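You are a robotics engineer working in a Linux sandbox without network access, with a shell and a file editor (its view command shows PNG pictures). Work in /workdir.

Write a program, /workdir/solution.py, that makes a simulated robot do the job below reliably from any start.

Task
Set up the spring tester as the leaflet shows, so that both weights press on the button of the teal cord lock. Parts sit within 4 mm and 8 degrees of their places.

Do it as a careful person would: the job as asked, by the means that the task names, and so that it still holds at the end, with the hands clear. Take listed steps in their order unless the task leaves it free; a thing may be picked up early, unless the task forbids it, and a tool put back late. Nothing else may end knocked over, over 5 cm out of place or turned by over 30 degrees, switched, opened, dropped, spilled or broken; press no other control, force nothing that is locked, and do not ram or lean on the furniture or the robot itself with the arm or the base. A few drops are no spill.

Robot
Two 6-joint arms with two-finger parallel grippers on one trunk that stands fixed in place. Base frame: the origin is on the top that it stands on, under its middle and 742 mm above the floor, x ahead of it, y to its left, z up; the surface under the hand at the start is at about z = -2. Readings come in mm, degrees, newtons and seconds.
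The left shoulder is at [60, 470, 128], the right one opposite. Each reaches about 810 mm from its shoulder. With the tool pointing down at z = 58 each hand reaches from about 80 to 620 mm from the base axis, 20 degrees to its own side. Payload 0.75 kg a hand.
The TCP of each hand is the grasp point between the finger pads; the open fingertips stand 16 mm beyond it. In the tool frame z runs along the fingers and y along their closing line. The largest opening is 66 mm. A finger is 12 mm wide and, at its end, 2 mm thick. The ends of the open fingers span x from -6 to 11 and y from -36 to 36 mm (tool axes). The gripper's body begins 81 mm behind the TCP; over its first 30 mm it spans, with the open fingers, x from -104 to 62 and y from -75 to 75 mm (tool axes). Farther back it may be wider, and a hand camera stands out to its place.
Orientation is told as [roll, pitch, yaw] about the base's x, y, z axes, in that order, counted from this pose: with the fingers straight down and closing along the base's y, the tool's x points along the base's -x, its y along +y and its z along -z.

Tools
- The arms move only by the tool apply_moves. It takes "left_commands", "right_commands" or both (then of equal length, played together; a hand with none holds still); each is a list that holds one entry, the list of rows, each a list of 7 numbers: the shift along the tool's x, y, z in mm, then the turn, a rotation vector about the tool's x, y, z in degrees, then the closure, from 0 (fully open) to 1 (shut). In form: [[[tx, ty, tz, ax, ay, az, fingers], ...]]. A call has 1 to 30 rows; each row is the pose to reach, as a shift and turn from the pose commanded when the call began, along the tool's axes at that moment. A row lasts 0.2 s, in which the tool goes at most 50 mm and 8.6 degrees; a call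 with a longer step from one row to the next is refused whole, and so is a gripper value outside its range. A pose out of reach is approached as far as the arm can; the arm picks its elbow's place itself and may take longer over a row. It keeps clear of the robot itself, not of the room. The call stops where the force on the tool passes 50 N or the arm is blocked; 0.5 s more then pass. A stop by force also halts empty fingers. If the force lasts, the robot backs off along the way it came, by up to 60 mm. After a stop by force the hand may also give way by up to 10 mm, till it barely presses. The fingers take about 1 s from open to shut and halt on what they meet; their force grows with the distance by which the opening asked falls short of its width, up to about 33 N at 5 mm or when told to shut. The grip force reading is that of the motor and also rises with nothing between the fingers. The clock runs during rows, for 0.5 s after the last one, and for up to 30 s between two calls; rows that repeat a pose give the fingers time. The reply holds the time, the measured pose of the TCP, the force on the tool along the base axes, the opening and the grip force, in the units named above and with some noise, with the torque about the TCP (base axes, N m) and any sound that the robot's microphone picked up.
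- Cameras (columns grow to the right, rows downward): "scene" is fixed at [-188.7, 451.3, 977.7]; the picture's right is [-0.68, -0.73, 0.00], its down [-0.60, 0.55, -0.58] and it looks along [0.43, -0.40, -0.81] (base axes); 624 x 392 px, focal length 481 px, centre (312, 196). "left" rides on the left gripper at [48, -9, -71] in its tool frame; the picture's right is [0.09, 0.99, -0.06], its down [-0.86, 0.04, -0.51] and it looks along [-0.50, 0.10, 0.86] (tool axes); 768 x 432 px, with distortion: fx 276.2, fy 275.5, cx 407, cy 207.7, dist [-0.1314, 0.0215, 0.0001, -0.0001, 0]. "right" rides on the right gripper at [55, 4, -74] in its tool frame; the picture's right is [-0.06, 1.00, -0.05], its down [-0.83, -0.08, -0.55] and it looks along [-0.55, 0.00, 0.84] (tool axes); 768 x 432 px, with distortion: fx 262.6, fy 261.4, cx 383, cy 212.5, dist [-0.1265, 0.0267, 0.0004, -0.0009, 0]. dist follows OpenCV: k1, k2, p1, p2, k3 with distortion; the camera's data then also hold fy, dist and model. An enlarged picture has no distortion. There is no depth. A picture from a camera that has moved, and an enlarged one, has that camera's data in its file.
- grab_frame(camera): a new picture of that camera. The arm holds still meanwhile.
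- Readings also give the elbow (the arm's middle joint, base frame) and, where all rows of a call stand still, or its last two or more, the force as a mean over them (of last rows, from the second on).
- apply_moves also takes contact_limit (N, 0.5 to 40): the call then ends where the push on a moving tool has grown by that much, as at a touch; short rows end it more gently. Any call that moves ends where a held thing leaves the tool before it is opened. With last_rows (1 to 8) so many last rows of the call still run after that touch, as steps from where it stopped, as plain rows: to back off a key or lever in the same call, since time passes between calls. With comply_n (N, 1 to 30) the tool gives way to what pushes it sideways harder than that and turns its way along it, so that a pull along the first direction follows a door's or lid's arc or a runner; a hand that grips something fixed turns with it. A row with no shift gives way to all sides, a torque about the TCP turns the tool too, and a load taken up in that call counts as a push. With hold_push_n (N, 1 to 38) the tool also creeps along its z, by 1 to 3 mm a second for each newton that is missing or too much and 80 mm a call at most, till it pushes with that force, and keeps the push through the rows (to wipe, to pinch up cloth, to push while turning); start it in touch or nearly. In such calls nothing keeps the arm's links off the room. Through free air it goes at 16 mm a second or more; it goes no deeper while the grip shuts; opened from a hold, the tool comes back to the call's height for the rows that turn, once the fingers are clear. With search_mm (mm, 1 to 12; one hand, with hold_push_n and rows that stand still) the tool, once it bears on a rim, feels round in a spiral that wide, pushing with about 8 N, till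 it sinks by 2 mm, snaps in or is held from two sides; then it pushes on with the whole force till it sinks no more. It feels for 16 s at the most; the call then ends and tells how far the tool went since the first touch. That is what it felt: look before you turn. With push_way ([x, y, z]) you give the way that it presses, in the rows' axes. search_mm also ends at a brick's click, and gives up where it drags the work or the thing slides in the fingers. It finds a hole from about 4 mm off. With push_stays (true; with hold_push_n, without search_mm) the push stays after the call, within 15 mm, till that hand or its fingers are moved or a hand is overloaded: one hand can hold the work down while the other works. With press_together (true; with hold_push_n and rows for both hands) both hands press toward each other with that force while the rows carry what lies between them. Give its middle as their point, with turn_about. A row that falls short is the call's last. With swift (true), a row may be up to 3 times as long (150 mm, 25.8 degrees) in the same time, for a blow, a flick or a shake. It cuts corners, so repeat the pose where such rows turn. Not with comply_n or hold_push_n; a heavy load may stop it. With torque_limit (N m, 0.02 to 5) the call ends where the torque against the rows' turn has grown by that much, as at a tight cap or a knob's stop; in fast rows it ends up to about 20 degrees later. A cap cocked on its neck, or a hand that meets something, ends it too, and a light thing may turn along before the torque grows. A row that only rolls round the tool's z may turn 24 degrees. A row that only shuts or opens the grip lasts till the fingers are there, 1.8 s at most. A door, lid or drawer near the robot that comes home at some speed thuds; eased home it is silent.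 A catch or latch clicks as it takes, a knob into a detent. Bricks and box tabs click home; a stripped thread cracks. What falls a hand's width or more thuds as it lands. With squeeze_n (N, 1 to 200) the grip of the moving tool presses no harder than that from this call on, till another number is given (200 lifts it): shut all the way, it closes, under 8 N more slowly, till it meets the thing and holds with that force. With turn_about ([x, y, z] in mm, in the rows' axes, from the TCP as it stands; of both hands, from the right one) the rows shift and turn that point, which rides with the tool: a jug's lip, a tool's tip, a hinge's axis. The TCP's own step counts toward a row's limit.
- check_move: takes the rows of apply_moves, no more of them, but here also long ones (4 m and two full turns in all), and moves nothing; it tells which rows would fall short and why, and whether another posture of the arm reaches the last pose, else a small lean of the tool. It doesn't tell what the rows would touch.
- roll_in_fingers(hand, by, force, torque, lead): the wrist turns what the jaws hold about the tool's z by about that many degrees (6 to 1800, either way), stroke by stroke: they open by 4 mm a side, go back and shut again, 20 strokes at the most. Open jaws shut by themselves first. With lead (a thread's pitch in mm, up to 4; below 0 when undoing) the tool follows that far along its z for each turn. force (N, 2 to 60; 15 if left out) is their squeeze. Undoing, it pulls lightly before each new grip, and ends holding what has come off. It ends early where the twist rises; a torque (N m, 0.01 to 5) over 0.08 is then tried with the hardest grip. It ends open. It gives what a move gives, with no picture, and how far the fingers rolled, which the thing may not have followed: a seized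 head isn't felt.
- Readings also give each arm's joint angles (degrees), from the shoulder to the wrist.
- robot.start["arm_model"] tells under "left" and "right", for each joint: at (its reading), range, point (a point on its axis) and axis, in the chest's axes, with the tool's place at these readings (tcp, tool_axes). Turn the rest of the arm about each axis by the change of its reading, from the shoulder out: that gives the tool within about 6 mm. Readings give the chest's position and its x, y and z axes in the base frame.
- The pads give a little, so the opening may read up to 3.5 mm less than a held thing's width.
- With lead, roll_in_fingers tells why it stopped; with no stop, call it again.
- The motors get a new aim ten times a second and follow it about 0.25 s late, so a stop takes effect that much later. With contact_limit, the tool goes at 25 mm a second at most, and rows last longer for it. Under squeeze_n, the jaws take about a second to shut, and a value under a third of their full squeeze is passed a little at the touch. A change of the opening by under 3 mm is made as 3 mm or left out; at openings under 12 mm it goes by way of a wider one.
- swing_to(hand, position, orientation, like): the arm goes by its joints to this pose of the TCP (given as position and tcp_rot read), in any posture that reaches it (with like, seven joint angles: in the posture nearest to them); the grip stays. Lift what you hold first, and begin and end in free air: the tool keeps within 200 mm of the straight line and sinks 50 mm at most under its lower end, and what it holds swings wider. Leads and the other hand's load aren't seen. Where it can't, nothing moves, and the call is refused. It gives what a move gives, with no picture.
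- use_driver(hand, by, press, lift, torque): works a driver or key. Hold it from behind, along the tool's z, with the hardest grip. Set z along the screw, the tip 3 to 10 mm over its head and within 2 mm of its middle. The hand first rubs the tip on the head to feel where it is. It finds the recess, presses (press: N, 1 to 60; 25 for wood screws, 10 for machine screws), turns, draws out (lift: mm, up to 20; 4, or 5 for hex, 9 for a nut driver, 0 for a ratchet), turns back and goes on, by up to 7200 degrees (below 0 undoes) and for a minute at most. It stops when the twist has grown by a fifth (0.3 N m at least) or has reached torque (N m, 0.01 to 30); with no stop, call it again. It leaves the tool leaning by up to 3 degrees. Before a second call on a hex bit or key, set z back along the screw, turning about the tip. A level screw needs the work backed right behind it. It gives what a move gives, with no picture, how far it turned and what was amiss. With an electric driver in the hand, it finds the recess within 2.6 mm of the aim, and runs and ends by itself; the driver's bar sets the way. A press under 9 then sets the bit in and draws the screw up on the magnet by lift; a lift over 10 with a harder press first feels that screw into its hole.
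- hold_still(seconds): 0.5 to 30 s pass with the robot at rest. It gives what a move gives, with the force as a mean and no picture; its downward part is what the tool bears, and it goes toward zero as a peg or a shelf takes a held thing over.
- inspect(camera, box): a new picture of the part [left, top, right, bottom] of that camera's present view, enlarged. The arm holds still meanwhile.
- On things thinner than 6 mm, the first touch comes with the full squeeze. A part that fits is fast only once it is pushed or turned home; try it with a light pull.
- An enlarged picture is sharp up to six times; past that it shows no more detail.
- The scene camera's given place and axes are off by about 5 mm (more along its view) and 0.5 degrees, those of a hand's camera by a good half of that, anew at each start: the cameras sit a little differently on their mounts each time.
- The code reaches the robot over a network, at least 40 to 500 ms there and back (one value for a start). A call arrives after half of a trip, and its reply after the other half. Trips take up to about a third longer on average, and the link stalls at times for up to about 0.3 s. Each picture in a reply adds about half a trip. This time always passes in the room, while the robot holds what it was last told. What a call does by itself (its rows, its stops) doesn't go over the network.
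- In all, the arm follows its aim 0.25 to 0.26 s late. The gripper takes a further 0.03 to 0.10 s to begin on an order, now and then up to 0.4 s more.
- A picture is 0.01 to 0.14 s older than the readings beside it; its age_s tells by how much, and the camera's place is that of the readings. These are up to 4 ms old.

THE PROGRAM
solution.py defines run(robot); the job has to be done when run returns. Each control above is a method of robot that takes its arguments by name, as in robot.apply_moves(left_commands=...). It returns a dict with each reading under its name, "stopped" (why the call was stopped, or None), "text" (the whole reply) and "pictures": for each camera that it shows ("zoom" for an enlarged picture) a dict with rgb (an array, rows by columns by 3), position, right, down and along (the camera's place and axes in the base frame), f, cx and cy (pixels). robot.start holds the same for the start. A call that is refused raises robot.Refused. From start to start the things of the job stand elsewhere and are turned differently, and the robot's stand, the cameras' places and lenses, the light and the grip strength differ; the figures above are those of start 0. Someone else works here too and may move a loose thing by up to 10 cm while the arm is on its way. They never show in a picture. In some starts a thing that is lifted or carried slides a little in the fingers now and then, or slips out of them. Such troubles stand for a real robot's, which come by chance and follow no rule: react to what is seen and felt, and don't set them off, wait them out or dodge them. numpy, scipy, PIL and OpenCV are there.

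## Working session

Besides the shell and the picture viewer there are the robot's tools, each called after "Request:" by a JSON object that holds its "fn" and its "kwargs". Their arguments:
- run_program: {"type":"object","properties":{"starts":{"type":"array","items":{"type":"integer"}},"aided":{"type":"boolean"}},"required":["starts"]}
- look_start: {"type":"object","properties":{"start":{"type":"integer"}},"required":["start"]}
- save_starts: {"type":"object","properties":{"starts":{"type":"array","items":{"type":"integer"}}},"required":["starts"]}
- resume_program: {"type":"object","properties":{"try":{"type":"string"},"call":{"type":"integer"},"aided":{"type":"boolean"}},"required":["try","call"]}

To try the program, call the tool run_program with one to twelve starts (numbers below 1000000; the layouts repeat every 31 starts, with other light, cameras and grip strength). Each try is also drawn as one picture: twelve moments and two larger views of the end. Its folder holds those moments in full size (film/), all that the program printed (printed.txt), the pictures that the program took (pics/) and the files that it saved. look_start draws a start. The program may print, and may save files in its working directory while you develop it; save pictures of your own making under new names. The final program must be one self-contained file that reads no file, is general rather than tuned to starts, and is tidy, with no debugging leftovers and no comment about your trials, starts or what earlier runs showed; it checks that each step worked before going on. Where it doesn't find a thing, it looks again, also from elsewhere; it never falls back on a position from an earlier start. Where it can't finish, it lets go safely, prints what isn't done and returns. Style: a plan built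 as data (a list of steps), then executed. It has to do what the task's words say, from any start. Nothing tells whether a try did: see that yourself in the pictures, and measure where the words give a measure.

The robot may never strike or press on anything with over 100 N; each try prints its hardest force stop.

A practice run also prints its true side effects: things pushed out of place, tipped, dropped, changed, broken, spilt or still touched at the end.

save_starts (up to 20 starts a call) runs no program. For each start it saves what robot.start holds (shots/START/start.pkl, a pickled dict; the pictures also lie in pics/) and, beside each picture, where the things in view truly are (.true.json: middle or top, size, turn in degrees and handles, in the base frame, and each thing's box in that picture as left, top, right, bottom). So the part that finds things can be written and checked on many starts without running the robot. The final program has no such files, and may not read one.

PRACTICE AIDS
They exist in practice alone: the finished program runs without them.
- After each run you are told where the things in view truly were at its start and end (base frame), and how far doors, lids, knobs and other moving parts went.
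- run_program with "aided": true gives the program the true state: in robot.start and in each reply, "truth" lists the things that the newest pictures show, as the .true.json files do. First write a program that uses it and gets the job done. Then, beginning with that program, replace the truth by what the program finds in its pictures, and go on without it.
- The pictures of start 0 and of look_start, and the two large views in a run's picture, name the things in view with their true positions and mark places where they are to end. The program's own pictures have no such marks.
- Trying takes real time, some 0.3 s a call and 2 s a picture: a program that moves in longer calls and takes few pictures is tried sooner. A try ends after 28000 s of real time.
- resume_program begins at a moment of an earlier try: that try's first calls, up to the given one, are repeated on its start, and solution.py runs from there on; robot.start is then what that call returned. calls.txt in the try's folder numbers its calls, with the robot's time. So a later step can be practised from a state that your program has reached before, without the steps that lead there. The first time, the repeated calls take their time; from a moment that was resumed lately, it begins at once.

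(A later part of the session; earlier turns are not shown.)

```bash
cd /workdir; cat src/d_vision.py; cat dev/debug_tail.py; cat dev/lib.py
```

```text
# ---------------------------------------------------------------- seeing

Sighting = namedtuple("Sighting", "pose score support share certainty")
CELL = 3.0
MAP = box(np.arange(-30, 720, CELL), np.arange(-750, 600, CELL), [0]).reshape(250, 450, 3)


def blurred(layer, mm):
    return cv2.GaussianBlur(layer.astype(np.float32), (0, 0), mm / CELL)


class View:
    """An undistorted picture, its camera's pose, the fingers' shape and pose, and samples of the table's colour."""

    def __init__(self, picture, camera, fingers, greens):
        self.camera, self.fingers, self.greens = camera, fingers, greens
        self.focal, self.centre = picture["f"], np.array([picture["cx"], picture["cy"]]) - 0.5
        self.image = cv2.GaussianBlur(np.array(picture["rgb"], np.float32), (0, 0), 0.8)
        self.size = np.array(self.image.shape[1::-1])

    @cached_property
    def tones(self):
        """Colour and, counting less because of shadows, brightness, as logarithms."""
        logs = np.log(self.image + 15)
        return 1.4 * logs - 1.15 * logs.mean(2, keepdims=True)

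    @cached_property
    def grain(self):
        """For each pixel, how surely an edge runs there and its direction, as a doubled angle."""
        smooth = cv2.GaussianBlur(self.tones, (0, 0), 1.0)
        slope = (cv2.Sobel(smooth, -1, 1, 0) + 1j * cv2.Sobel(smooth, -1, 0, 1)) / 4
        power = (abs(slope) ** 2).sum(2)
        nearby = 0.5 * power + 0.5 * cv2.dilate(power, np.ones((5, 5)))
        return (slope ** 2).sum(2) / (nearby + 4 * np.median(power) + 2e-4)

    @cached_property
    def colours(self):
        """Each pixel's redness, blueness and lightness."""
        logs = np.log(self.image + 6)
        return np.dstack([logs[..., 0] - logs[..., 1], logs[..., 2] - logs[..., 1], logs[..., 1]])

    @cached_property
    def tints(self):
        """The colours against the table's. Where green alone is burnt out, red tells how much of it is missing."""
        tints = self.colours - np.median(self.greens or [(-0.15, -0.15, 5.2)], 0)
        burnt = (self.image[..., 1:2] > 250) & (self.image[..., :1] < 249)
        return tints + burnt * np.maximum(tints[..., :1], 0) * (-1, -1, 1)

    def sample_green(self):
        """Takes the commonest colour in front of the robot for the table's."""
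        places = box(range(40, 400, 4), range(-350, 350, 4), [0])
        colours = self.at(self.colours, self.project(places[self.shows(places, [(TRUNK, np.eye(4))])]))
        colours = colours[(colours[:, 2] > 4.2) & (colours[:, 2] < 5.54)]
        for tolerance in (0.12, 0.06):
            if len(colours) > 1000:
                colours = colours[norm((colours - np.median(colours, 0))[:, :2], axis=1) < tolerance]
        if len(colours) > 1000:
            self.greens.append((*np.median(colours[:, :2], 0), np.percentile(colours[:, 2], 70)))

    def from_above(self, z):
        """The tints on the map's cells at a height, and which cells the picture covers steeply enough."""
        pixels, rays = self.project(MAP + z * Z), MAP + z * Z - self.camera[:3, 3]
        covered = ((pixels > 0) & (pixels < self.size - 1)).all(2) & (unit(rays)[..., 2] < -0.55)
        return np.moveaxis(self.at(self.tints, pixels), 2, 0), covered

    def patches(self, kind, z):
        """The middle and the heading of each patch on the table that has a kind's colour and size."""
        tints, covered = self.from_above(z)
        mask = kind.colour(*tints) & covered
        merit = blurred(mask, kind.size) - blurred(mask, 1.6 * kind.size)
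        peaks = (merit > 0.13) & (merit == cv2.dilate(merit, np.ones((int(kind.size) | 1,) * 2)))
        peaks &= blurred(is_table(*tints[:2]) & covered, kind.size + 20) > 0.06
        peaks[peaks] = self.shows(MAP[peaks] + z * Z, [(TRUNK, np.eye(4))])
        for peak in MAP[peaks][np.argsort(-merit[peaks])]:
            cells = MAP[mask][norm(MAP[mask] - peak, axis=1) < 1.3 * kind.shape.radius]
            middle, (length, width), yaw = cv2.minAreaRect(cells[:, :2].astype(np.float32))
            yield np.append(middle, 0) if kind.shape.lines else peak, yaw + 90 * (width > length)

    def project(self, points):
        local = carry(inverse(self.camera), points)
        return local[..., :2] / np.maximum(local[..., 2:], 1e-3) * self.focal + self.centre

    def shows(self, points, blockers=()):
        pixels = self.project(points)
        shown = ((pixels > 3) & (pixels < self.size - 4)).all(1)
        for shape, pose in [self.fingers, *blockers]:
            back = inverse(pose)
            shown[shown] = ~shape.hides(carry(back, points[shown]), carry(back, self.camera[:3, 3]))
        return shown

    def at(self, layer, pixels):
        columns, rows = np.moveaxis(np.clip(pixels + 0.5, 0, self.size - 1).astype(int), -1, 0)
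        return layer[rows, columns]

    def outline(self, shape, pose, blockers):
        """The edge points in sight, their normals in the picture, and what share of all edges they are."""
        eye = carry(inverse(pose), self.camera[:3, 3])
        points, ways, probes = shape.edges(eye, max(2.5 * norm(eye - shape.middle) / self.focal, shape.radius / 35))
        facing = ~shape.hides(probes, eye) & (norm(np.cross(ways, unit(points - eye)), axis=1) > 0.4)
        shown = facing & self.shows(carry(pose, probes), blockers)
        along = unit(self.project(carry(pose, points + 0.01 * ways)) - self.project(carry(pose, points)))
        return points[shown], along[shown, ::-1] * (1, -1), shown.sum() / facing.sum()

    def crossings(self, pixels, normals, reach):
        """Along each normal, the distances to the four clearest edges and their weights."""
        steps = np.arange(-reach - 2, reach + 3.0)
        spots = (pixels[:, None] + steps[:, None] * normals[:, None]).astype(np.float32)
        aside = (normals[:, None, ::-1] * (1.5, -1.5)).astype(np.float32)
        sharp, clear = (norm(strip[:, 2:] - strip[:, :-2], axis=2) for strip in (
            sum(cv2.remap(layer, spots + k * aside, None, cv2.INTER_LINEAR, borderMode=cv2.BORDER_REPLICATE)
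                for k in (-1, 0, 1)) / 3 for layer in (self.image, self.tones)))
        before, peak, after = sharp[:, :-2], sharp[:, 1:-1], sharp[:, 2:]
        is_peak = (peak > before) & (peak >= after)
        distance = steps[2:-2] + is_peak * 0.5 * (before - after) / (before - 2 * peak + after - 1e-6)
        weight = is_peak * clear[:, 1:-1] ** 2 / (clear[:, 1:-1] ** 2 + 0.05 ** 2)
        best = np.argsort(-weight, axis=1)[:, :4]
        return np.take_along_axis(distance, best, 1), np.take_along_axis(weight, best, 1)

    def locate(self, kind, pose, pivot, doubt, blockers=()):
        """Fits a thing's edges to the picture. `doubt` is how far it may be shifted and turned in `pivot`'s axes."""
        shape, doubt, held = kind.shape, np.array(doubt, float), inverse(pivot) @ pose
        unseen = Sighting(pose, 0.0, 0.0, 0.0, np.zeros((6, 6)))
        coloured = np.ones(self.size[::-1], bool)
        if kind.plain:
            red, blue, light = np.moveaxis(self.tints, 2, 0)
            coloured = cv2.dilate(np.uint8(kind.colour(red, blue, light) | (light < -1.6)), np.ones((7, 7))) > 0

        def agreement(pixels, normals):
            along = (self.at(self.grain, pixels) * (normals[:, 0] - 1j * normals[:, 1]) ** 2).real
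            return np.where(self.at(coloured, pixels), along + 0.15 * kind.plain, -0.6)

        def placed(change):
            return pivot @ nudge(change * doubt) @ held

        def flow(change, points):
            pixels = self.project(carry(placed(change), points))
            moved = [self.project(carry(placed(change + step), points)) for step in np.eye(6) * 1e-3]
            return pixels, np.stack(moved - pixels, -1) * 1e3

        def slid(change):
            """The best plain shift of the outline across the picture, and its merit."""
            points, normals, _ = self.outline(shape, placed(change), blockers)
            if len(points) < 12:
                return -np.inf, change
            few = slice(None, None, len(points) // 160 + 1)
            pixels, motion = flow(change, points[few])
            drift = motion.mean(0) * (1, 1, 1, 0, 0, 0)
            spread = drift @ drift.T + np.eye(2)
            reach = np.minimum(3 * np.sqrt(np.diag(spread)), 70)
            slides = box(*[np.arange(-r, r, max(1.0, r / 35)) for r in reach], [0])[:, :2]
            changes = change + slides @ inverse(spread) @ drift
            merit = agreement(pixels + slides[:, None], normals[few]).mean(1) - 0.008 * (changes ** 2).sum(1)
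            return merit.max(), changes[merit.argmax()]

        loosest = 3 + doubt[3:].argmax()
        turns = (0, -0.6, 0.6, -1.2, 1.2, -2, 2) if doubt[loosest] > 2.5 else (0,)
        change = max((slid(np.eye(6)[loosest] * amount) for amount in turns), key=lambda option: option[0])[1]
        noise = max(0.3, 0.15 * self.focal / norm(carry(pose, shape.middle) - self.camera[:3, 3]))
        for width in (6.0, 3.0, 1.5):
            points, normals, share = self.outline(shape, placed(change), blockers)
            if len(points) < 12:
                return unseen
            pixels, motion = flow(change, points)
            slopes, first = (motion * normals[..., None]).sum(1), change
            distance, weight = self.crossings(pixels, normals, int(2 * width))
            for blur in width * np.array([1, 0.8, 0.65, 0.5, 0.45, 0.4]):
                pull = weight * np.exp(-0.5 * ((distance - (slopes @ (change - first))[:, None]) / blur) ** 2)
                wanted = (pull * distance).sum(1) / (pull.sum(1) + 1e-9) + slopes @ first
                trust = pull.sum(1) / (pull.sum(1) + 0.15) * min(1, 30 / len(points)) / (noise ** 2 + (blur / 3) ** 2)
                certainty = slopes.T @ (slopes * trust[:, None])
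                change = np.linalg.solve(certainty + np.eye(6), slopes.T @ (trust * wanted))
        pixels = self.project(carry(placed(change), points))
        match, apart = agreement(pixels, normals), np.unique(pixels // 4, axis=0, return_index=True)[1]
        return Sighting(placed(change), match.mean() * min(1, share / 0.25) - 0.002 * change @ change,
                        (match[apart] - 0.1).sum(), share, certainty / np.outer(doubt, doubt))




# ======== dev only
import pickle,time,traceback
np.set_printoptions(suppress=True,precision=2,linewidth=200)
DBG=open('debug.txt','w');REC=[];JOB=[]
def dbg(*a):
    print(*a,file=DBG,flush=True)
def _wrap(cls,name,after=None,before=None):
    f=getattr(cls,name)
    def g(self,*a,**k):
        if before:before(self,*a,**k)
        r=f(self,*a,**k)
        if after:after(self,r,*a,**k)
        return r
    setattr(cls,name,g)
def _sh(s): return s.__dict__.setdefault('_t',(s.pieces,s.lines,s.rings,s.sleeves))
TN={'base':'tester base','rack':'tester rack','bridge':'guide bridge','weight':'ring weight','push rod':'push rod','nest':'brass nest','post':'tester post','cord lock':'cord lock'}
class _Robot:
    def __init__(s,r): s.r=r;s.n=0;s.truth=None
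    def __getattr__(s,k):
        f=getattr(s.r,k)
        if k in('start','Refused'):return f
        def g(**a):
            s.n+=1;r=f(**a);s.last=r
            if k=='inspect':s.truth=r.get('truth')
            if r['stopped'] or 'ound' in r['text']:dbg('   !!',s.n,r['stopped'],[l for l in r['text'].split('\n') if 'ound' in l])
            return r
        return g
def _look(job,view,*a,**k):
    p=dict(job.robot.last['pictures']['zoom']);p.pop('rgb')
    view.rec=dict(n=job.robot.n,pic=p,camera=view.camera,tool=job.arm.tool(),opening=job.arm.opening,side=job.arm.side,q=job.arm.q,fits=[],truth=job.robot.truth,table=job.world.table,wide=not a,greens=list(view.greens));REC.append(view.rec)
def _locate(view,s,shape,pose,pivot,doubt,blockers=()):
    view.rec['fits'].append(dict(kind=shape.name,start=pose,pivot=pivot,doubt=doubt,pose=s.pose,score=s.score,support=s.support,shape=_sh(shape.shape),blockers=[(_sh(b),p) for b,p in blockers]))
def terr(kind,pose):
    m=carry(pose,{'cord lock':8*Z,'base':9*Z}.get(kind.name,kind.shape.middle))
    c=[m-x['centre'] for x in JOB[0].robot.truth or () if x['name']==TN[kind.name]]
    return 'at '+str(m.round(1))+' z'+str(pose[:3,2])+(' err '+str(min(c,key=norm).round(1)) if c else '')
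def _sight(job,r,thing,doubt,*a,**k):
    f=max(REC[-1]['fits'],key=lambda f:f['score']);P=f['pivot']
    dbg('   sight',job.robot.n,thing.kind.name,r,round(f['score'],2),as_six(inverse(P)@f['pose']@inverse(f['start'])@P),terr(thing.kind,f['pose']))
_wrap(Job,'look',_look);_wrap(View,'locate',_locate);_wrap(Job,'sight',_sight)
_wrap(Job,'examine',lambda j,s,kind,*a:dbg('   examine',j.robot.n,kind.name,round(s.score,2),terr(kind,s.pose)))
_wrap(Job,'measure_grip',lambda j,r,*a,**k:dbg('   grip',j.robot.n,len(REC[-1]['fits']),round(max(REC[-1]['fits'],key=lambda f:f['support'])['score'],2),as_six(shift(-PINCH)@j.grip@inverse(j._g)@shift(PINCH)),j.arm.opening,terr(j.held.kind,j.held.pose)),lambda j,*a,**k:setattr(j,'_g',j.grip))
_wrap(Job,'go',lambda j,r,T:dbg('  go',j.robot.n,j.arm.side,T[:3,3].round(),j.arm.q.round(),'off',(j.arm.tool()-T)[:3,3].round(1)))
_wrap(Arm,'settle',lambda a,r,T,*x,**k:dbg('   settle',a.robot.n-a._n,(a.tool()-T)[:3,3],turn_vector(a.tool()@inverse(T))),lambda a,*x,**k:setattr(a,'_n',a.robot.n))
_wrap(Arm,'line',lambda a,r,T,*x,**k:dbg('   line',a.robot.n,(a.tool()-T)[:3,3],a.reply[a.side+'_ft_force']))
_wrap(Job,'wiggle',lambda j,r,T,*a:dbg('   wiggle',j.robot.n,(j.arm.tool()-T)[:3,3],j.arm.reply[j.arm.side+'_ft_force']))
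_wrap(World,'plan',lambda w,m,t,*a:dbg('  plan',t.kind.name,m.arm.side,round(m.cost,1),'lean',np.degrees(np.arcsin(-m.tool[2,0])).round(),m.arm.solve(m.tool).round(),None if m.goal is None else (m.goal[:3,3],m.goal[:3,2]),round(time.process_time()-w._t,1),'s'),lambda w,*a:setattr(w,'_t',time.process_time()))
_wrap(Job,'seek',None,lambda j,t:dbg('  SEEK',t.kind.name))
_wrap(Job,'__init__',lambda j,*a:JOB.append(j))
MOT=[]
_wrap(Arm,'send',lambda a,r,aims,*x,**k:MOT.append(dict(n=a.robot.n,side=a.side,q0=a._q0,q1=a.q,aims=a.angles(aims),load=a.load,f=a.reply[a.side+'_ft_force'],path=a._path,ways=a._ways)),lambda a,*x,**k:setattr(a,'_q0',a.q))
_wrap(Arm,'aims',None,lambda a,path,ways=0.,*x:(setattr(a,'_path',path),setattr(a,'_ways',ways)))
FAULT=0;DROPPED={}
_follow=Arm.follow;_glide=Arm.glide;FAULTY=()
def _faulty_glide(arm,way):
    job=JOB[0]
    if FAULT and job.held is not None and job.held not in DROPPED and (not FAULTY or job.held.kind.name in FAULTY):
        rng=np.random.default_rng(int(abs(job.robot.start['left_position'][0])*10)+len(DROPPED)+100*FAULT);DROPPED[job.held]=1
        def follow(path,**k):
            n=rng.integers(2,len(path));p=np.vstack([path,path[-1],path[-1]])[:n+3];c=np.where(np.arange(len(p))<n-1,1,1-(job.width+7)/66)
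            dbg('  FAULT',job.held.kind.name,n,len(path),arm.tool(path[n])[:3,3].round())
            try:arm.send(arm.aims(p),c)
            finally:arm.opening=0;arm.closure=c[-1]
            raise Trouble('injected drop')
        arm.follow=follow
        try:_glide(arm,way)
        finally:del arm.follow
    _glide(arm,way)
Arm.glide=_faulty_glide
_ti=Trouble.__init__
def _tinit(s,*a): dbg('  TROUBLE',JOB[0].robot.n,*a);_ti(s,*a)
Trouble.__init__=_tinit
_attempt=attempt
def attempt(job,step,*a):
    dbg('STEP',step.name,'call',job.robot.n,'t',job.arm.reply['time_s'],'cpu',round(time.process_time()))
    if STOP and step.name.startswith(STOP):raise SystemExit
    r=_attempt(job,step,*a)
    if step.action.__name__=='calibrate':
        for a in job.arms:dbg('  CAL',a.side,a.offsets,as_six(inverse(a.told_mount)@a.mount))
        dbg('  CAL base',as_six(job.world.base.pose))
    if step.action.__name__=='survey':
        dbg('  LEAFLETS',[as_six(p).round() for p in job.world.leaflets])
        w=job.world;SURVEY.update(things=[(t.kind.name,t.pose,t.score) for t in w.things],seen=w.seen.copy(),bare=w.bare.copy(),room=w.room.astype('f2'),leaflets=w.leaflets,table=w.table)
    return r
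SURVEY={}
_run=run
def run(robot):
    try:_run(_Robot(robot))
    except SystemExit:pass
    finally:
        j=JOB[0];dbg('END call',j.robot.n,'t',j.arm.reply['time_s'],'cpu',round(time.process_time()))
        pickle.dump(dict(rec=REC,survey=SURVEY,mot=MOT,cal=[(a.offsets,a.mount) for a in j.arms],start=dict(robot.start)),open('log.pkl','wb'))
_wrap(Arm,'synchronise',lambda a,r:dbg('   sync',a.robot.n,a.side,(a.tool()-a._s)[:3,3],a.reply['time_s']-a._ts),lambda a:(setattr(a,'_s',a.tool()),setattr(a,'_ts',a.reply['time_s'])))
import glob,pickle,json,sys,time
for _f in sorted(glob.glob('/workdir/src/*.py')): exec(compile(open(_f).read(),_f,'exec'))
np.set_printoptions(suppress=True,precision=2,linewidth=200)
from PIL import Image
def sv(name,ims,cols=1,scale=1):
    h=max(i.shape[0] for i in ims);w=max(i.shape[1] for i in ims)
    M=np.zeros((h*((len(ims)+cols-1)//cols),w*cols,3),np.uint8)
    for k,i in enumerate(ims):M[k//cols*h:k//cols*h+i.shape[0],k%cols*w:k%cols*w+i.shape[1]]=i
    if scale!=1:M=cv2.resize(M,None,fx=scale,fy=scale,interpolation=cv2.INTER_AREA)
    Image.fromarray(M).save(name)
def crop(v,shape,pose,size=400,txt='',blockers=(),gamma=.65,dots=True):
    c=v.project(carry(pose,shape.corners));m=(c.min(0)+c.max(0))/2;h=min((c.max(0)-c.min(0)).max()*.58+3,450)
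    k=size/2/h;M=np.array([[k,0,size/2-k*m[0]],[0,k,size/2-k*m[1]]])
    im=cv2.warpAffine((255*(v.image/255)**gamma).astype('u1'),M,(size,size),flags=cv2.INTER_CUBIC)
    if dots:
        p,n,_=v.outline(shape,pose,blockers)
        for u in (v.project(carry(pose,p))-m)*k+size/2: cv2.circle(im,tuple(np.round(u*16).astype(int).tolist()),10,(255,0,255),-1,cv2.LINE_AA,4)
    cv2.putText(im,txt,(3,14),0,.45,(255,255,0),1,cv2.LINE_AA)
    return im
KIND={k.name:k for k in(BASE,RACK,BRIDGE,WEIGHT,ROD,NEST,POST,LOCK)}
SH={'tester base':BASE,'brass nest':NEST,'cord lock':LOCK,'tester post':POST,'guide bridge':BRIDGE,'push rod':ROD,'ring weight':WEIGHT,'tester rack':RACK}
SH={k:v.shape for k,v in SH.items()}
def true_pose(x,truth=()):
    sh=SH[x['name']]
    if x['name']=='cord lock':
        b=[t for t in truth if t['name']=='teal lock button']
        ax=-unit(np.array(b[0]['axis'])) if b else -turn(Z*x['yaw'])[:,0]
        return frame(swing(Z,ax),np.array(x['centre'])-8*ax)
    return frame(turn(Z*x['yaw']),np.array(x['centre'])-sh.middle[2]*Z)
def level(shape,pose): return shift(carry(pose,shape.middle))

def load(run):
    d=glob.glob(f'/workdir/runs/{run}')[0];L=pickle.load(open(d+'/log.pkl','rb'));L['dir']=d;L['by']={r['n']:r for r in L['rec']}
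    F=sorted(glob.glob(d+'/pics/*_zoom.png'),key=lambda f:int(f.split('/')[-1].split('_')[0]))
    if len(F)!=len(L['rec']):print('pictures',len(F),len(L['rec']))
    for r,f in zip(L['rec'],F):r['file']=f
    return L
def view_of(L,n):
    r=L['by'][n];p=dict(r['pic']);p['rgb']=np.array(Image.open(r['file']).convert('RGB'))
    return View(p,r['camera'],(finger_shape(r['opening']),r['tool']),r['greens'] if 'greens' in r else [r['green']]),r
def blockers_of(f): return [(KIND[k].shape if isinstance(k,str) else Shape(*k),p) for k,p in f['blockers']]
def kind_of(f): return replace(KIND[f['kind']],shape=Shape(*f['shape'])) if 'shape' in f else KIND[f['kind']]
class Fake:
    def __init__(s,start): s.start=start
def job_of(L):
    j=Job(Fake(L['start']));w=j.world;S=L['survey']
    for a,(o,m) in zip(j.arms,L['cal']):
        a.offsets,a.mount=o,m;a.q=a.solve(frame(TOOL_DOWN,(320,.9*a.shoulder[1],330)))
    for t,(n,p,s) in zip(w.things,S['things']):t.pose,t.score=p,s
    w.seen,w.bare,w.room,w.leaflets,w.table,w.mapped=S['seen'],S['bare'],S['room'].astype(float),S['leaflets'],S['table'],True
    return j
def swing(a,b): return turn(unit(np.cross(a,b))*angle_between(a,b))
```

View /workdir/runs/046_start2029/film.png

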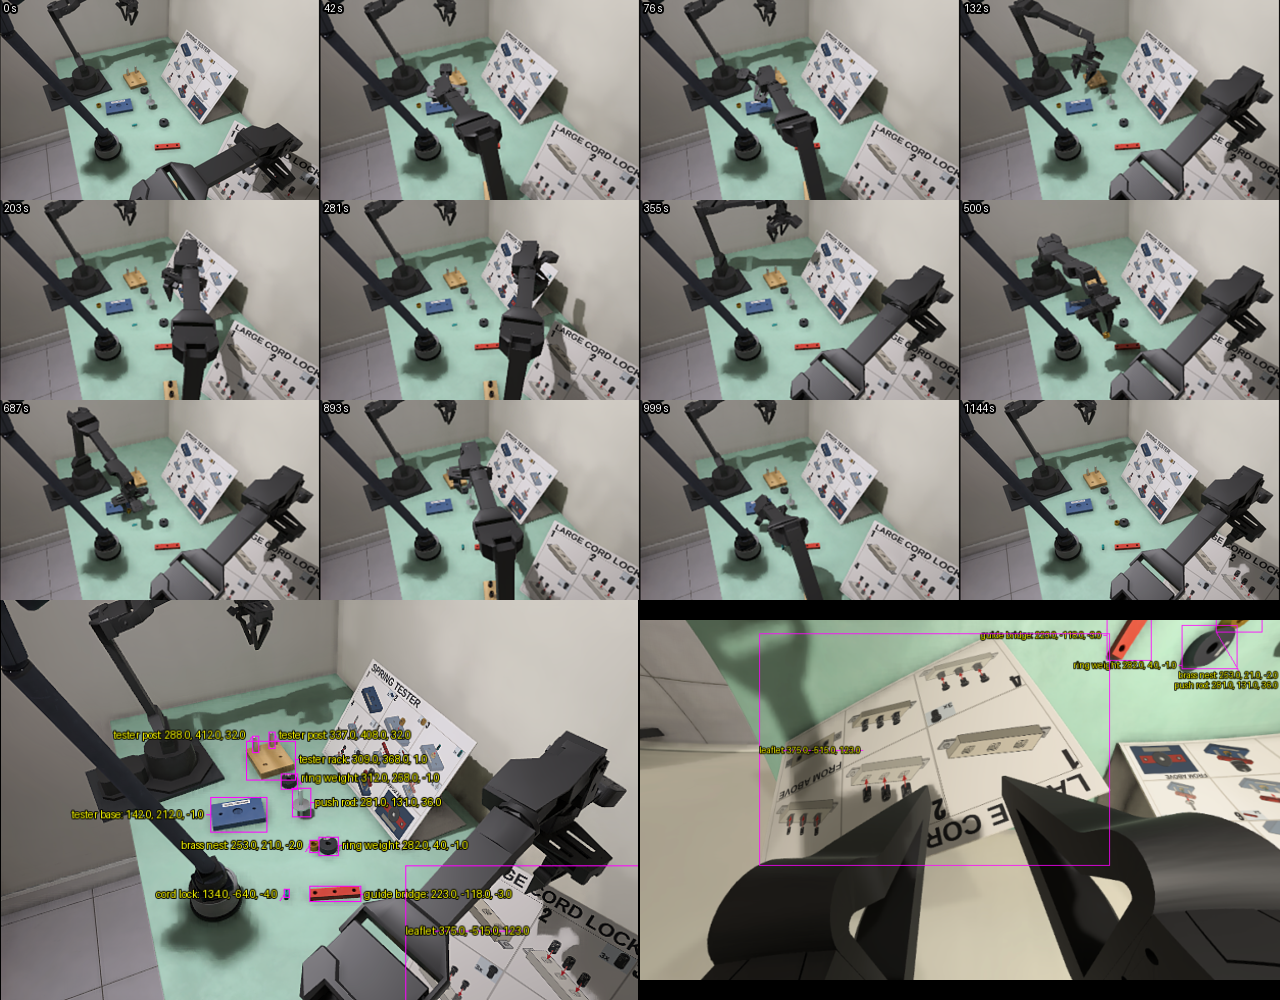

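```bash
cd /workdir; cat build.sh; ./build.sh debug "cord lock"; ls runs/046_start2029/pics | wc -l; sed -n 1,12p runs/046_start2029/calls.txt | cut -c1-200; cat tools/brief.py; cat tools/log.sh
```

```text
#!/bin/bash
# ./build.sh [debug [stop-at-step]]
cd /workdir
cat src/*.py > solution.py
if [ "$1" = debug ]; then cat dev/debug_tail.py >> solution.py; echo "STOP='$2'" >> solution.py; fi
python3 -c "import runpy;runpy.run_path('solution.py')" && wc -l solution.py
1554 solution.py
528
1 0.8 s swing_to
2 2.2 s apply_moves
3 3.0 s swing_to
4 5.3 s apply_moves
5 9.8 s apply_moves
6 10.8 s hold_still
7 10.9 s inspect
8 13.2 s apply_moves
9 14.2 s hold_still
10 14.3 s inspect
11 14.4 s inspect
12 15.7 s inspect
import sys,glob,re
for pat in sys.argv[1:]:
  for d in sorted(glob.glob(f'/workdir/runs/{pat}*'),key=lambda d:int(d.split('start')[1])):
    print('==',d.split('/')[-1]);step='';row=[]
    for l in open(d+'/debug.txt'):
        l=re.sub(' +',' ',l).replace('[ ','[').strip();w=l.split()
        if w[0]=='STEP':step=' '.join(w[1:3])
        if w[0]=='END':print(l)
        if w[0]=='plan':plan=l
        if w[0] in('TROUBLE','SEEK','FAULT','wiggle') and 'injected' not in l or (w[0]=='!!' and 'left the tool' not in l):print(f' [{step}]',l[:110])
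        if w[0]=='sight':
            m=re.search(r'(True|False) (\S+) \[(.*?)\]',l);c=[abs(float(x)) for x in m[3].split()]
            if float(m[2])<.52 or max(c[:2])>6 or c[2]>9:print(f' [{step}]',l[:130])
        if w[0]=='grip':
            c=[abs(float(x)) for x in re.search(r'\[(.*?)\]',l)[1].split()]
            if int(w[2])>4 or float(w[3])<.5 or max(c)>3:print(f' [{step}]',l[:130])
#!/bin/bash
# log.sh RUN [from-step-prefix] [to-step-prefix]
awk -v a="STEP ${2:-nest}" -v b="STEP ${3:-zzz}" 'index($0,a)==1{p=1} index($0,b)==1{p=0} p' /workdir/runs/$1/debug.txt | sed 's/  */ /g; s/\[ /[/g' | cut -c1-170
```

```bash
cd /workdir; cat src/c_shapes.py
```

```text
# ---------------------------------------------------------------- shapes


class Shape:
    """Convex pieces, which hide and bump, and the edges that a picture shows.

    Edges are `lines` (two ends), and, round upright axes, `rings` (x, z, radius, depth under z)
    and the outlines of `sleeves` (x, radius, foot, top).
    """

    def __init__(self, pieces, lines=(), rings=(), sleeves=()):
        self.faces = [np.unique(ConvexHull(piece).equations.round(5), axis=0) for piece in pieces]
        self.pieces, self.lines, self.rings, self.sleeves = pieces, list(lines), list(rings), list(sleeves)
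        self.corners = np.vstack(pieces)
        self.middle = (self.corners.min(0) + self.corners.max(0)) / 2
        self.radius = norm(self.corners - self.middle, axis=1).max()
        self.height = self.corners[:, 2].max()

    def joined(self, other, x, z):
        place = x * X + z * Z
        return Shape(self.pieces + [piece + place for piece in other.pieces],
                     self.lines + [line + place for line in other.lines],
                     self.rings + [np.add(ring, (x, z, 0, 0)) for ring in other.rings],
                     self.sleeves + [np.add(sleeve, (x, 0, z, z)) for sleeve in other.sleeves])

    def gap(self, points):
        return np.min([(points @ face[:, :3].T + face[:, 3]).max(-1) for face in self.faces], 0)

    def hides(self, points, eye):
        hidden = np.zeros(len(points), bool)
        close = norm(np.cross(unit(points - eye), self.middle - eye), axis=1) < self.radius
        for face in self.faces:
            near, far = points[close] @ face[:, :3].T + face[:, 3] + 0.15, face[:, :3] @ eye + face[:, 3] + 0.15
            crossing = near / (near - far + 1e-9)
            hidden[close] |= np.where(near >= far, crossing, 0).max(1) < np.where(near < far, crossing, 1).min(1)
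        return hidden

    def edges(self, eye, spacing):
        """Points on the edges, their directions, and the points whose being in sight counts for them."""
        lines, rows = list(self.lines), []
        for x, radius, foot, top in self.sleeves:
            aside = np.degrees(np.arccos(radius / max(norm((eye - x * X)[:2]), radius)))
            for rim in x * X + radius * turns_about(2, heading(eye - x * X) + np.array([aside, -aside]))[..., 0]:
                lines.append((rim + foot * Z, rim + top * Z))
        for a, b in np.array(lines, float):
            count = int(norm(np.cross(b - a, unit(eye - a))) / spacing + 0.5)
            points = a + np.outer(np.arange(count) + 0.5, b - a) / max(count, 1)
            rows.append(np.hstack([points, 0 * points + unit(b - a), points]))
        for x, z, radius, depth in self.rings:
            axes = turns_about(2, np.linspace(0, 360, int(6.3 * radius / spacing) + 2, endpoint=False))
            points = (x, 0, z) + radius * axes[..., 0]
            rows.append(np.hstack([points - depth * Z, axes[..., 1], points]))
        return np.split(np.vstack(rows), 3, axis=1)


def rectangle(xs, ys, z):
    corners = box(xs, ys, [z])[[0, 1, 3, 2, 0]]
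    return list(zip(corners, corners[1:]))


def hole(x, z, radius, chamfer):
    return [(x, z, radius, chamfer), (x, z, radius + chamfer, 0)]


def drum(*levels):
    """Corners of a round piece with a (radius, z) at each level."""
    spokes = turns_about(2, np.arange(0, 360, 15.0))[..., 0]
    return np.vstack([radius * spokes + z * Z for radius, z in levels])


def block(length, width, height, rings=(), marks=()):
    xs, ys = (-length / 2, length / 2), (-width / 2, width / 2)
    uprights = list(zip(box(xs, ys, [0]), box(xs, ys, [height])))
    lines = [*rectangle(xs, ys, 0), *rectangle(xs, ys, height), *uprights, *marks]
    return Shape([box(xs, ys, (0, height))], lines, rings)


def turned(*sections, rings=()):
    """A stack of cylinders, each (radius, foot, top, chamfer at the foot, chamfer at the top)."""
    levels = [{(r - low, foot), (r, foot + low), (r, top - high), (r - high, top)}
              for r, foot, top, low, high in sections]
    rims = [(0, z, radius, 0) for level in levels for radius, z in sorted(level)]
    return Shape([drum(*level) for level in levels], (), [*rims, *rings],
                 [(0, r, foot + low, top - high) for r, foot, top, low, high in sections])


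def finger_shape(opening):
    """Both fingers in the tool's frame, drawn a little too large."""
    blade = np.vstack([box((-3.5, 9.5), (-1, 3.5), [17.5]), box((-30, 30), (7, 36), [-57])])
    mount = box((-30, 30), (7, 90), (-75, -45))
    return Shape([(piece + Y * opening / 2) * (1, side, 1) for piece in (blade, mount) for side in (1, -1)])


def hand_balls(opening):
    """Balls (x, y, z, radius) that fill the hand, in the tool's frame."""
    balls = [(50, 0, -82, 17), (35, 0, -92, 16), (-12, 0, -120, 38), (-60, 0, -115, 30), (-95, 0, -116, 36),
             (0, 0, -165, 40), (0, 0, -200, 42), *[(*place, 19) for place in box((-5, 16), range(-65, 66, 26), [-86])]]
    for depth, across, side in box((1, 4, 8, 14, 22, 33, 47, 63, 80), (-1, 0, 1), (-1, 1)):
        radius = 0.75 + 0.17 * depth
        balls.append((3 - 0.04 * depth + across * (4.2 + 0.14 * depth),
                      side * (opening / 2 + 0.11 * depth + radius), 16 - depth, radius))
    return np.array(balls)


HAND = Shape([box((-120, 65), (-80, 80), (-240, 20))])
TRUNK = Shape([drum((56, -10), (56, 65), (40, 125)) - 5 * X,
               np.vstack([drum((32, 100)) - 5 * X, box((-250, -70), (-60, 60), [750])]),
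               *[box((-155, 182), (y - 102, y + 102), (-10, 22)) for y in (-470, 470)],
               *[np.vstack([box((-140, 135), (y - 75, y + 75), (0, 80)), box((20, 100), (y - 60, y + 60), [160])])
                 for y in (-470, 470)]])
LEAFLET = Shape([np.vstack([box((0, 193), (-215, 215), (-10, 3)), box([135], (-215, 215), [268])])])
FENCE = Shape([np.vstack([box((-200, 600), [-680], (-200, 900)), box((-200, 180), [565], (-200, 900)),
                          box([600], [485], (-200, 900))])])  # the arms keep inside it, off the walls


# ---------------------------------------------------------------- the things of the job

UPRIGHT = 0 * Z
ANY_SPIN = frame(turns_about(2, np.arange(0, 360, 15.0)))
END_FOR_END = frame(turn(180 * Y), 59 * Z)


@dataclass(eq=False)
class Kind:
    name: str
    shape: Shape
    colour: object  # a test on a pixel's redness, blueness and lightness, each against the table's
    size: float  # scale of its patch of colour
    deck: float  # height of that patch
    rests: tuple = (UPRIGHT,)  # turns to the ways in which it can lie, the likeliest first
    grips: tuple = ()  # where the fingertips pinch it (shift and turn), each with its width there
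    spins: tuple = tuple(ANY_SPIN)  # moves that leave it looking the same
    parks: tuple = (UPRIGHT,)  # the rests in which it may be put down on the table
    weight: float = 0.4
    plain: bool = False  # whether it has its colour all over
    headings: tuple = (0,)  # how it may be turned against its patch
    aside: tuple = (0, 0)  # how far it is held off its seat for the camera to see past: at least, and at full lean
    short: float = 0.0  # how far short of its seat it is let go, where pressing would buckle the sprung stack

    def lying(self, rest, yaw, place):
        """Its pose when it lies that way with its middle over a place."""
        pose = frame(turn(yaw * Z) @ turn(rest)) @ shift(-self.shape.middle)
        return shift(place - carry(pose, self.shape.corners)[:, 2].min() * Z) @ pose


BASE = Kind("base", block(130, 80, 18, hole(-42, 18, 4.2, 1) + hole(0, 18, 12.2, 1) + hole(42, 18, 4.2, 1),
                          rectangle((-35, 35), (-35.5, -22.5), 18)),
            lambda red, blue, light: (blue > 0.15) & (blue - red > 0.17) & (blue + red > 0), 36, 18, headings=(0, 180))
RACK = Kind("rack", block(124, 100, 22),
            lambda red, blue, light: (red - blue > 0.28) & (abs(red - 0.35) < 0.2), 40, 22, headings=(0, 90))
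BRIDGE = Kind("bridge", block(108, 22, 14, hole(-42, 14, 4.3, 1) + hole(0, 14, 4.2, 1) + hole(42, 14, 4.3, 1)),
              lambda red, blue, light: (red > 0.45) & (red + blue > 0.3), 16, 14, (UPRIGHT, 90 * X, 14 * Y),
              tuple(((x, 0, 7, roll, 0, 0), width) for roll, width in ((0, 22), (90, 14))
                    for x in (0, -22, 22, -44, 44)),
              tuple(ANY_SPIN[::12]), (UPRIGHT, 40 * X))
WEIGHT = Kind("weight", turned((22, 0, 18, 0, 0), rings=hole(0, 18, 6, 1.2)),
              lambda red, blue, light: is_grey(red, blue) & (light < -0.25), 13, 18, (UPRIGHT, 90 * Y, 38 * Y),
              (((0, 0, 9.5, 0, 0, 0), 44),), weight=2.0, aside=(25, 100), short=1.2)
ROD = Kind("push rod", turned((4, 0, 36.3, 1, 0), (22, 36.3, 41, 0, 0), (5.5, 41, 91, 0, 1.8)),
           lambda red, blue, light: is_grey(red, blue) & (light > -0.65), 12, 41, (UPRIGHT, 109 * Y, 63 * Y, 86 * Y),
           (((0, 0, 74, 0, 0, 0), 11), ((0, 0, 62, 0, 0, 0), 11)), parks=(109 * Y,), aside=(0, 90))
NEST = Kind("nest", turned((12, 0, 16, 1, 0.5), rings=hole(0, 16, 5.7, 1.3)),
            lambda red, blue, light: (abs(red - 0.35) < 0.27) & (np.minimum(red, 0.3) + blue < -0.08), 8, 16,
            (UPRIGHT, 90 * Y, 180 * Y),
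            (((0, 0, 11, 0, 0, 0), 24), ((0, 0, 8, 90, 0, 0), 16), ((0, 0, 5, 0, 0, 0), 24)), parks=(UPRIGHT, 90 * Y))
POST = Kind("post", turned((4, 0, 9.5, 1.2, 0), (7, 9.5, 49.5, 0, 0), (4, 49.5, 59, 0, 1.2)),
            lambda red, blue, light: is_grey(red, blue), 7, 14, (UPRIGHT, 90 * Y, 65 * Y),
            (((0, 0, 38, 0, 0, 0), 14), ((0, 0, 43, 0, 0, 0), 14), ((1, 0, 29.5, 90, 0, 0), 59)),
            (*ANY_SPIN, *END_FOR_END @ ANY_SPIN), (90 * Y,))
LOCK = Kind("cord lock",
            turned((5.3, 0, 15.3, 0, 0), (5, 15.3, 16.7, 0, 0), (3.7, 16.7, 20.7, 0, 0), (5.15, 20.7, 23.1, 0, 0)),
            lambda red, blue, light: (red < -0.17) & (red + blue < -0.08), 6, 11, (90 * Y, UPRIGHT, 180 * Y),
            (((0, 0, 13.3, 0, 0, 0), 11), ((0, 0, 7, 0, 0, 0), 11), ((3, 0, 11, 90, 0, 0), 21)),
            parks=(UPRIGHT, 90 * Y), weight=0.0, plain=True)
STEEL = (WEIGHT, ROD, POST)
RACK_HOLES = box((-42, 42), (-25, 25), [13])


def is_grey(red, blue):
    return (abs(red - 0.18) < 0.12) & (abs(blue - 0.16) < 0.18) & (abs(red - blue) < 0.24)


def is_table(red, blue):
    return (abs(red) < 0.075) & (blue < 0.07) & (blue > -0.16)


class Thing:
    def __init__(self, kind):
        self.kind = kind
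        self.pose = None  # where it was last seen
        self.score = 0.0  # how surely; 0 while it is missing
        self.seat = None  # its pose on the base, once it is fitted
        self.bears = []  # the kind and the place of each part that is fitted to it

    @property
    def shape(self):
        return self.kind.shape

    def middle(self):
        return carry(self.pose, self.shape.middle)
```

Request:
{"fn": "run_program", "kwargs": {"starts": [2029], "aided": true}}

```text
start 2029: the program ran to its end; ended at 1120 s after 778 calls; force stops 0; side effects: none; picture: runs/047_start2029/film.png
truly, at the start (base frame, mm): tester base middle [142.0, 212.0, -1.0], turned 163.0 degrees; brass nest middle [58.0, 273.0, -2.0], turned 68.0 degrees; cord lock middle [154.0, 67.0, -5.0], turned 168.0 degrees; tester post middle [288.0, 412.0, 32.0], turned 129.0 degrees; tester post middle [337.0, 408.0, 32.0], turned 7.0 degrees; guide bridge middle [223.0, -118.0, -3.0], turned 154.0 degrees; push rod middle [281.0, 131.0, 36.0], turned 142.0 degrees; ring weight middle [312.0, 258.0, -1.0], turned 161.0 degrees; ring weight middle [281.0, 4.0, -1.0], turned 163.0 degrees; leaflet middle [375.0, -515.0, 123.0], turned -73.0 degrees; barrel rack middle [119.0, -312.0, -1.0], turned -117.0 degrees; tester rack middle [309.0, 368.0, 1.0], turned -94.0 degrees
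truly, at the end (base frame, mm): tester base middle [142.0, 212.0, -1.0], turned 163.0 degrees; brass nest middle [142.0, 212.0, 10.0], turned 13.0 degrees; cord lock middle [154.0, 67.0, -5.0], turned 168.0 degrees; tester post middle [288.0, 412.0, 32.0], turned 129.0 degrees; tester post middle [337.0, 408.0, 32.0], turned 7.0 degrees; guide bridge middle [223.0, -118.0, -3.0], turned 154.0 degrees; push rod middle [281.0, 131.0, 36.0], turned 142.0 degrees; ring weight middle [312.0, 258.0, -1.0], turned 161.0 degrees; ring weight middle [281.0, 4.0, -1.0], turned 163.0 degrees; tester rack middle [309.0, 368.0, 1.0], turned -94.0 degrees; leaflet middle [375.0, -515.0, 123.0], turned -73.0 degrees; leaflet middle [538.0, 110.0, 123.0], turned -95.0 degrees
truly, parts that move: teal lock button slides from 0 (shut) to 4 (open) mm: -0 at the start, -0 to -0 on the way, -0 at the end
nest into the base's pocket: the base is nowhere to be seen
nest into the base's pocket: the base is nowhere to be seen
nest into the base's pocket: the base is nowhere to be seen
nest into the base's pocket: the base is nowhere to be seen
nest into the base's pocket: the base is nowhere to be seen
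nest into the base's pocket: the nest caught on the rim
```

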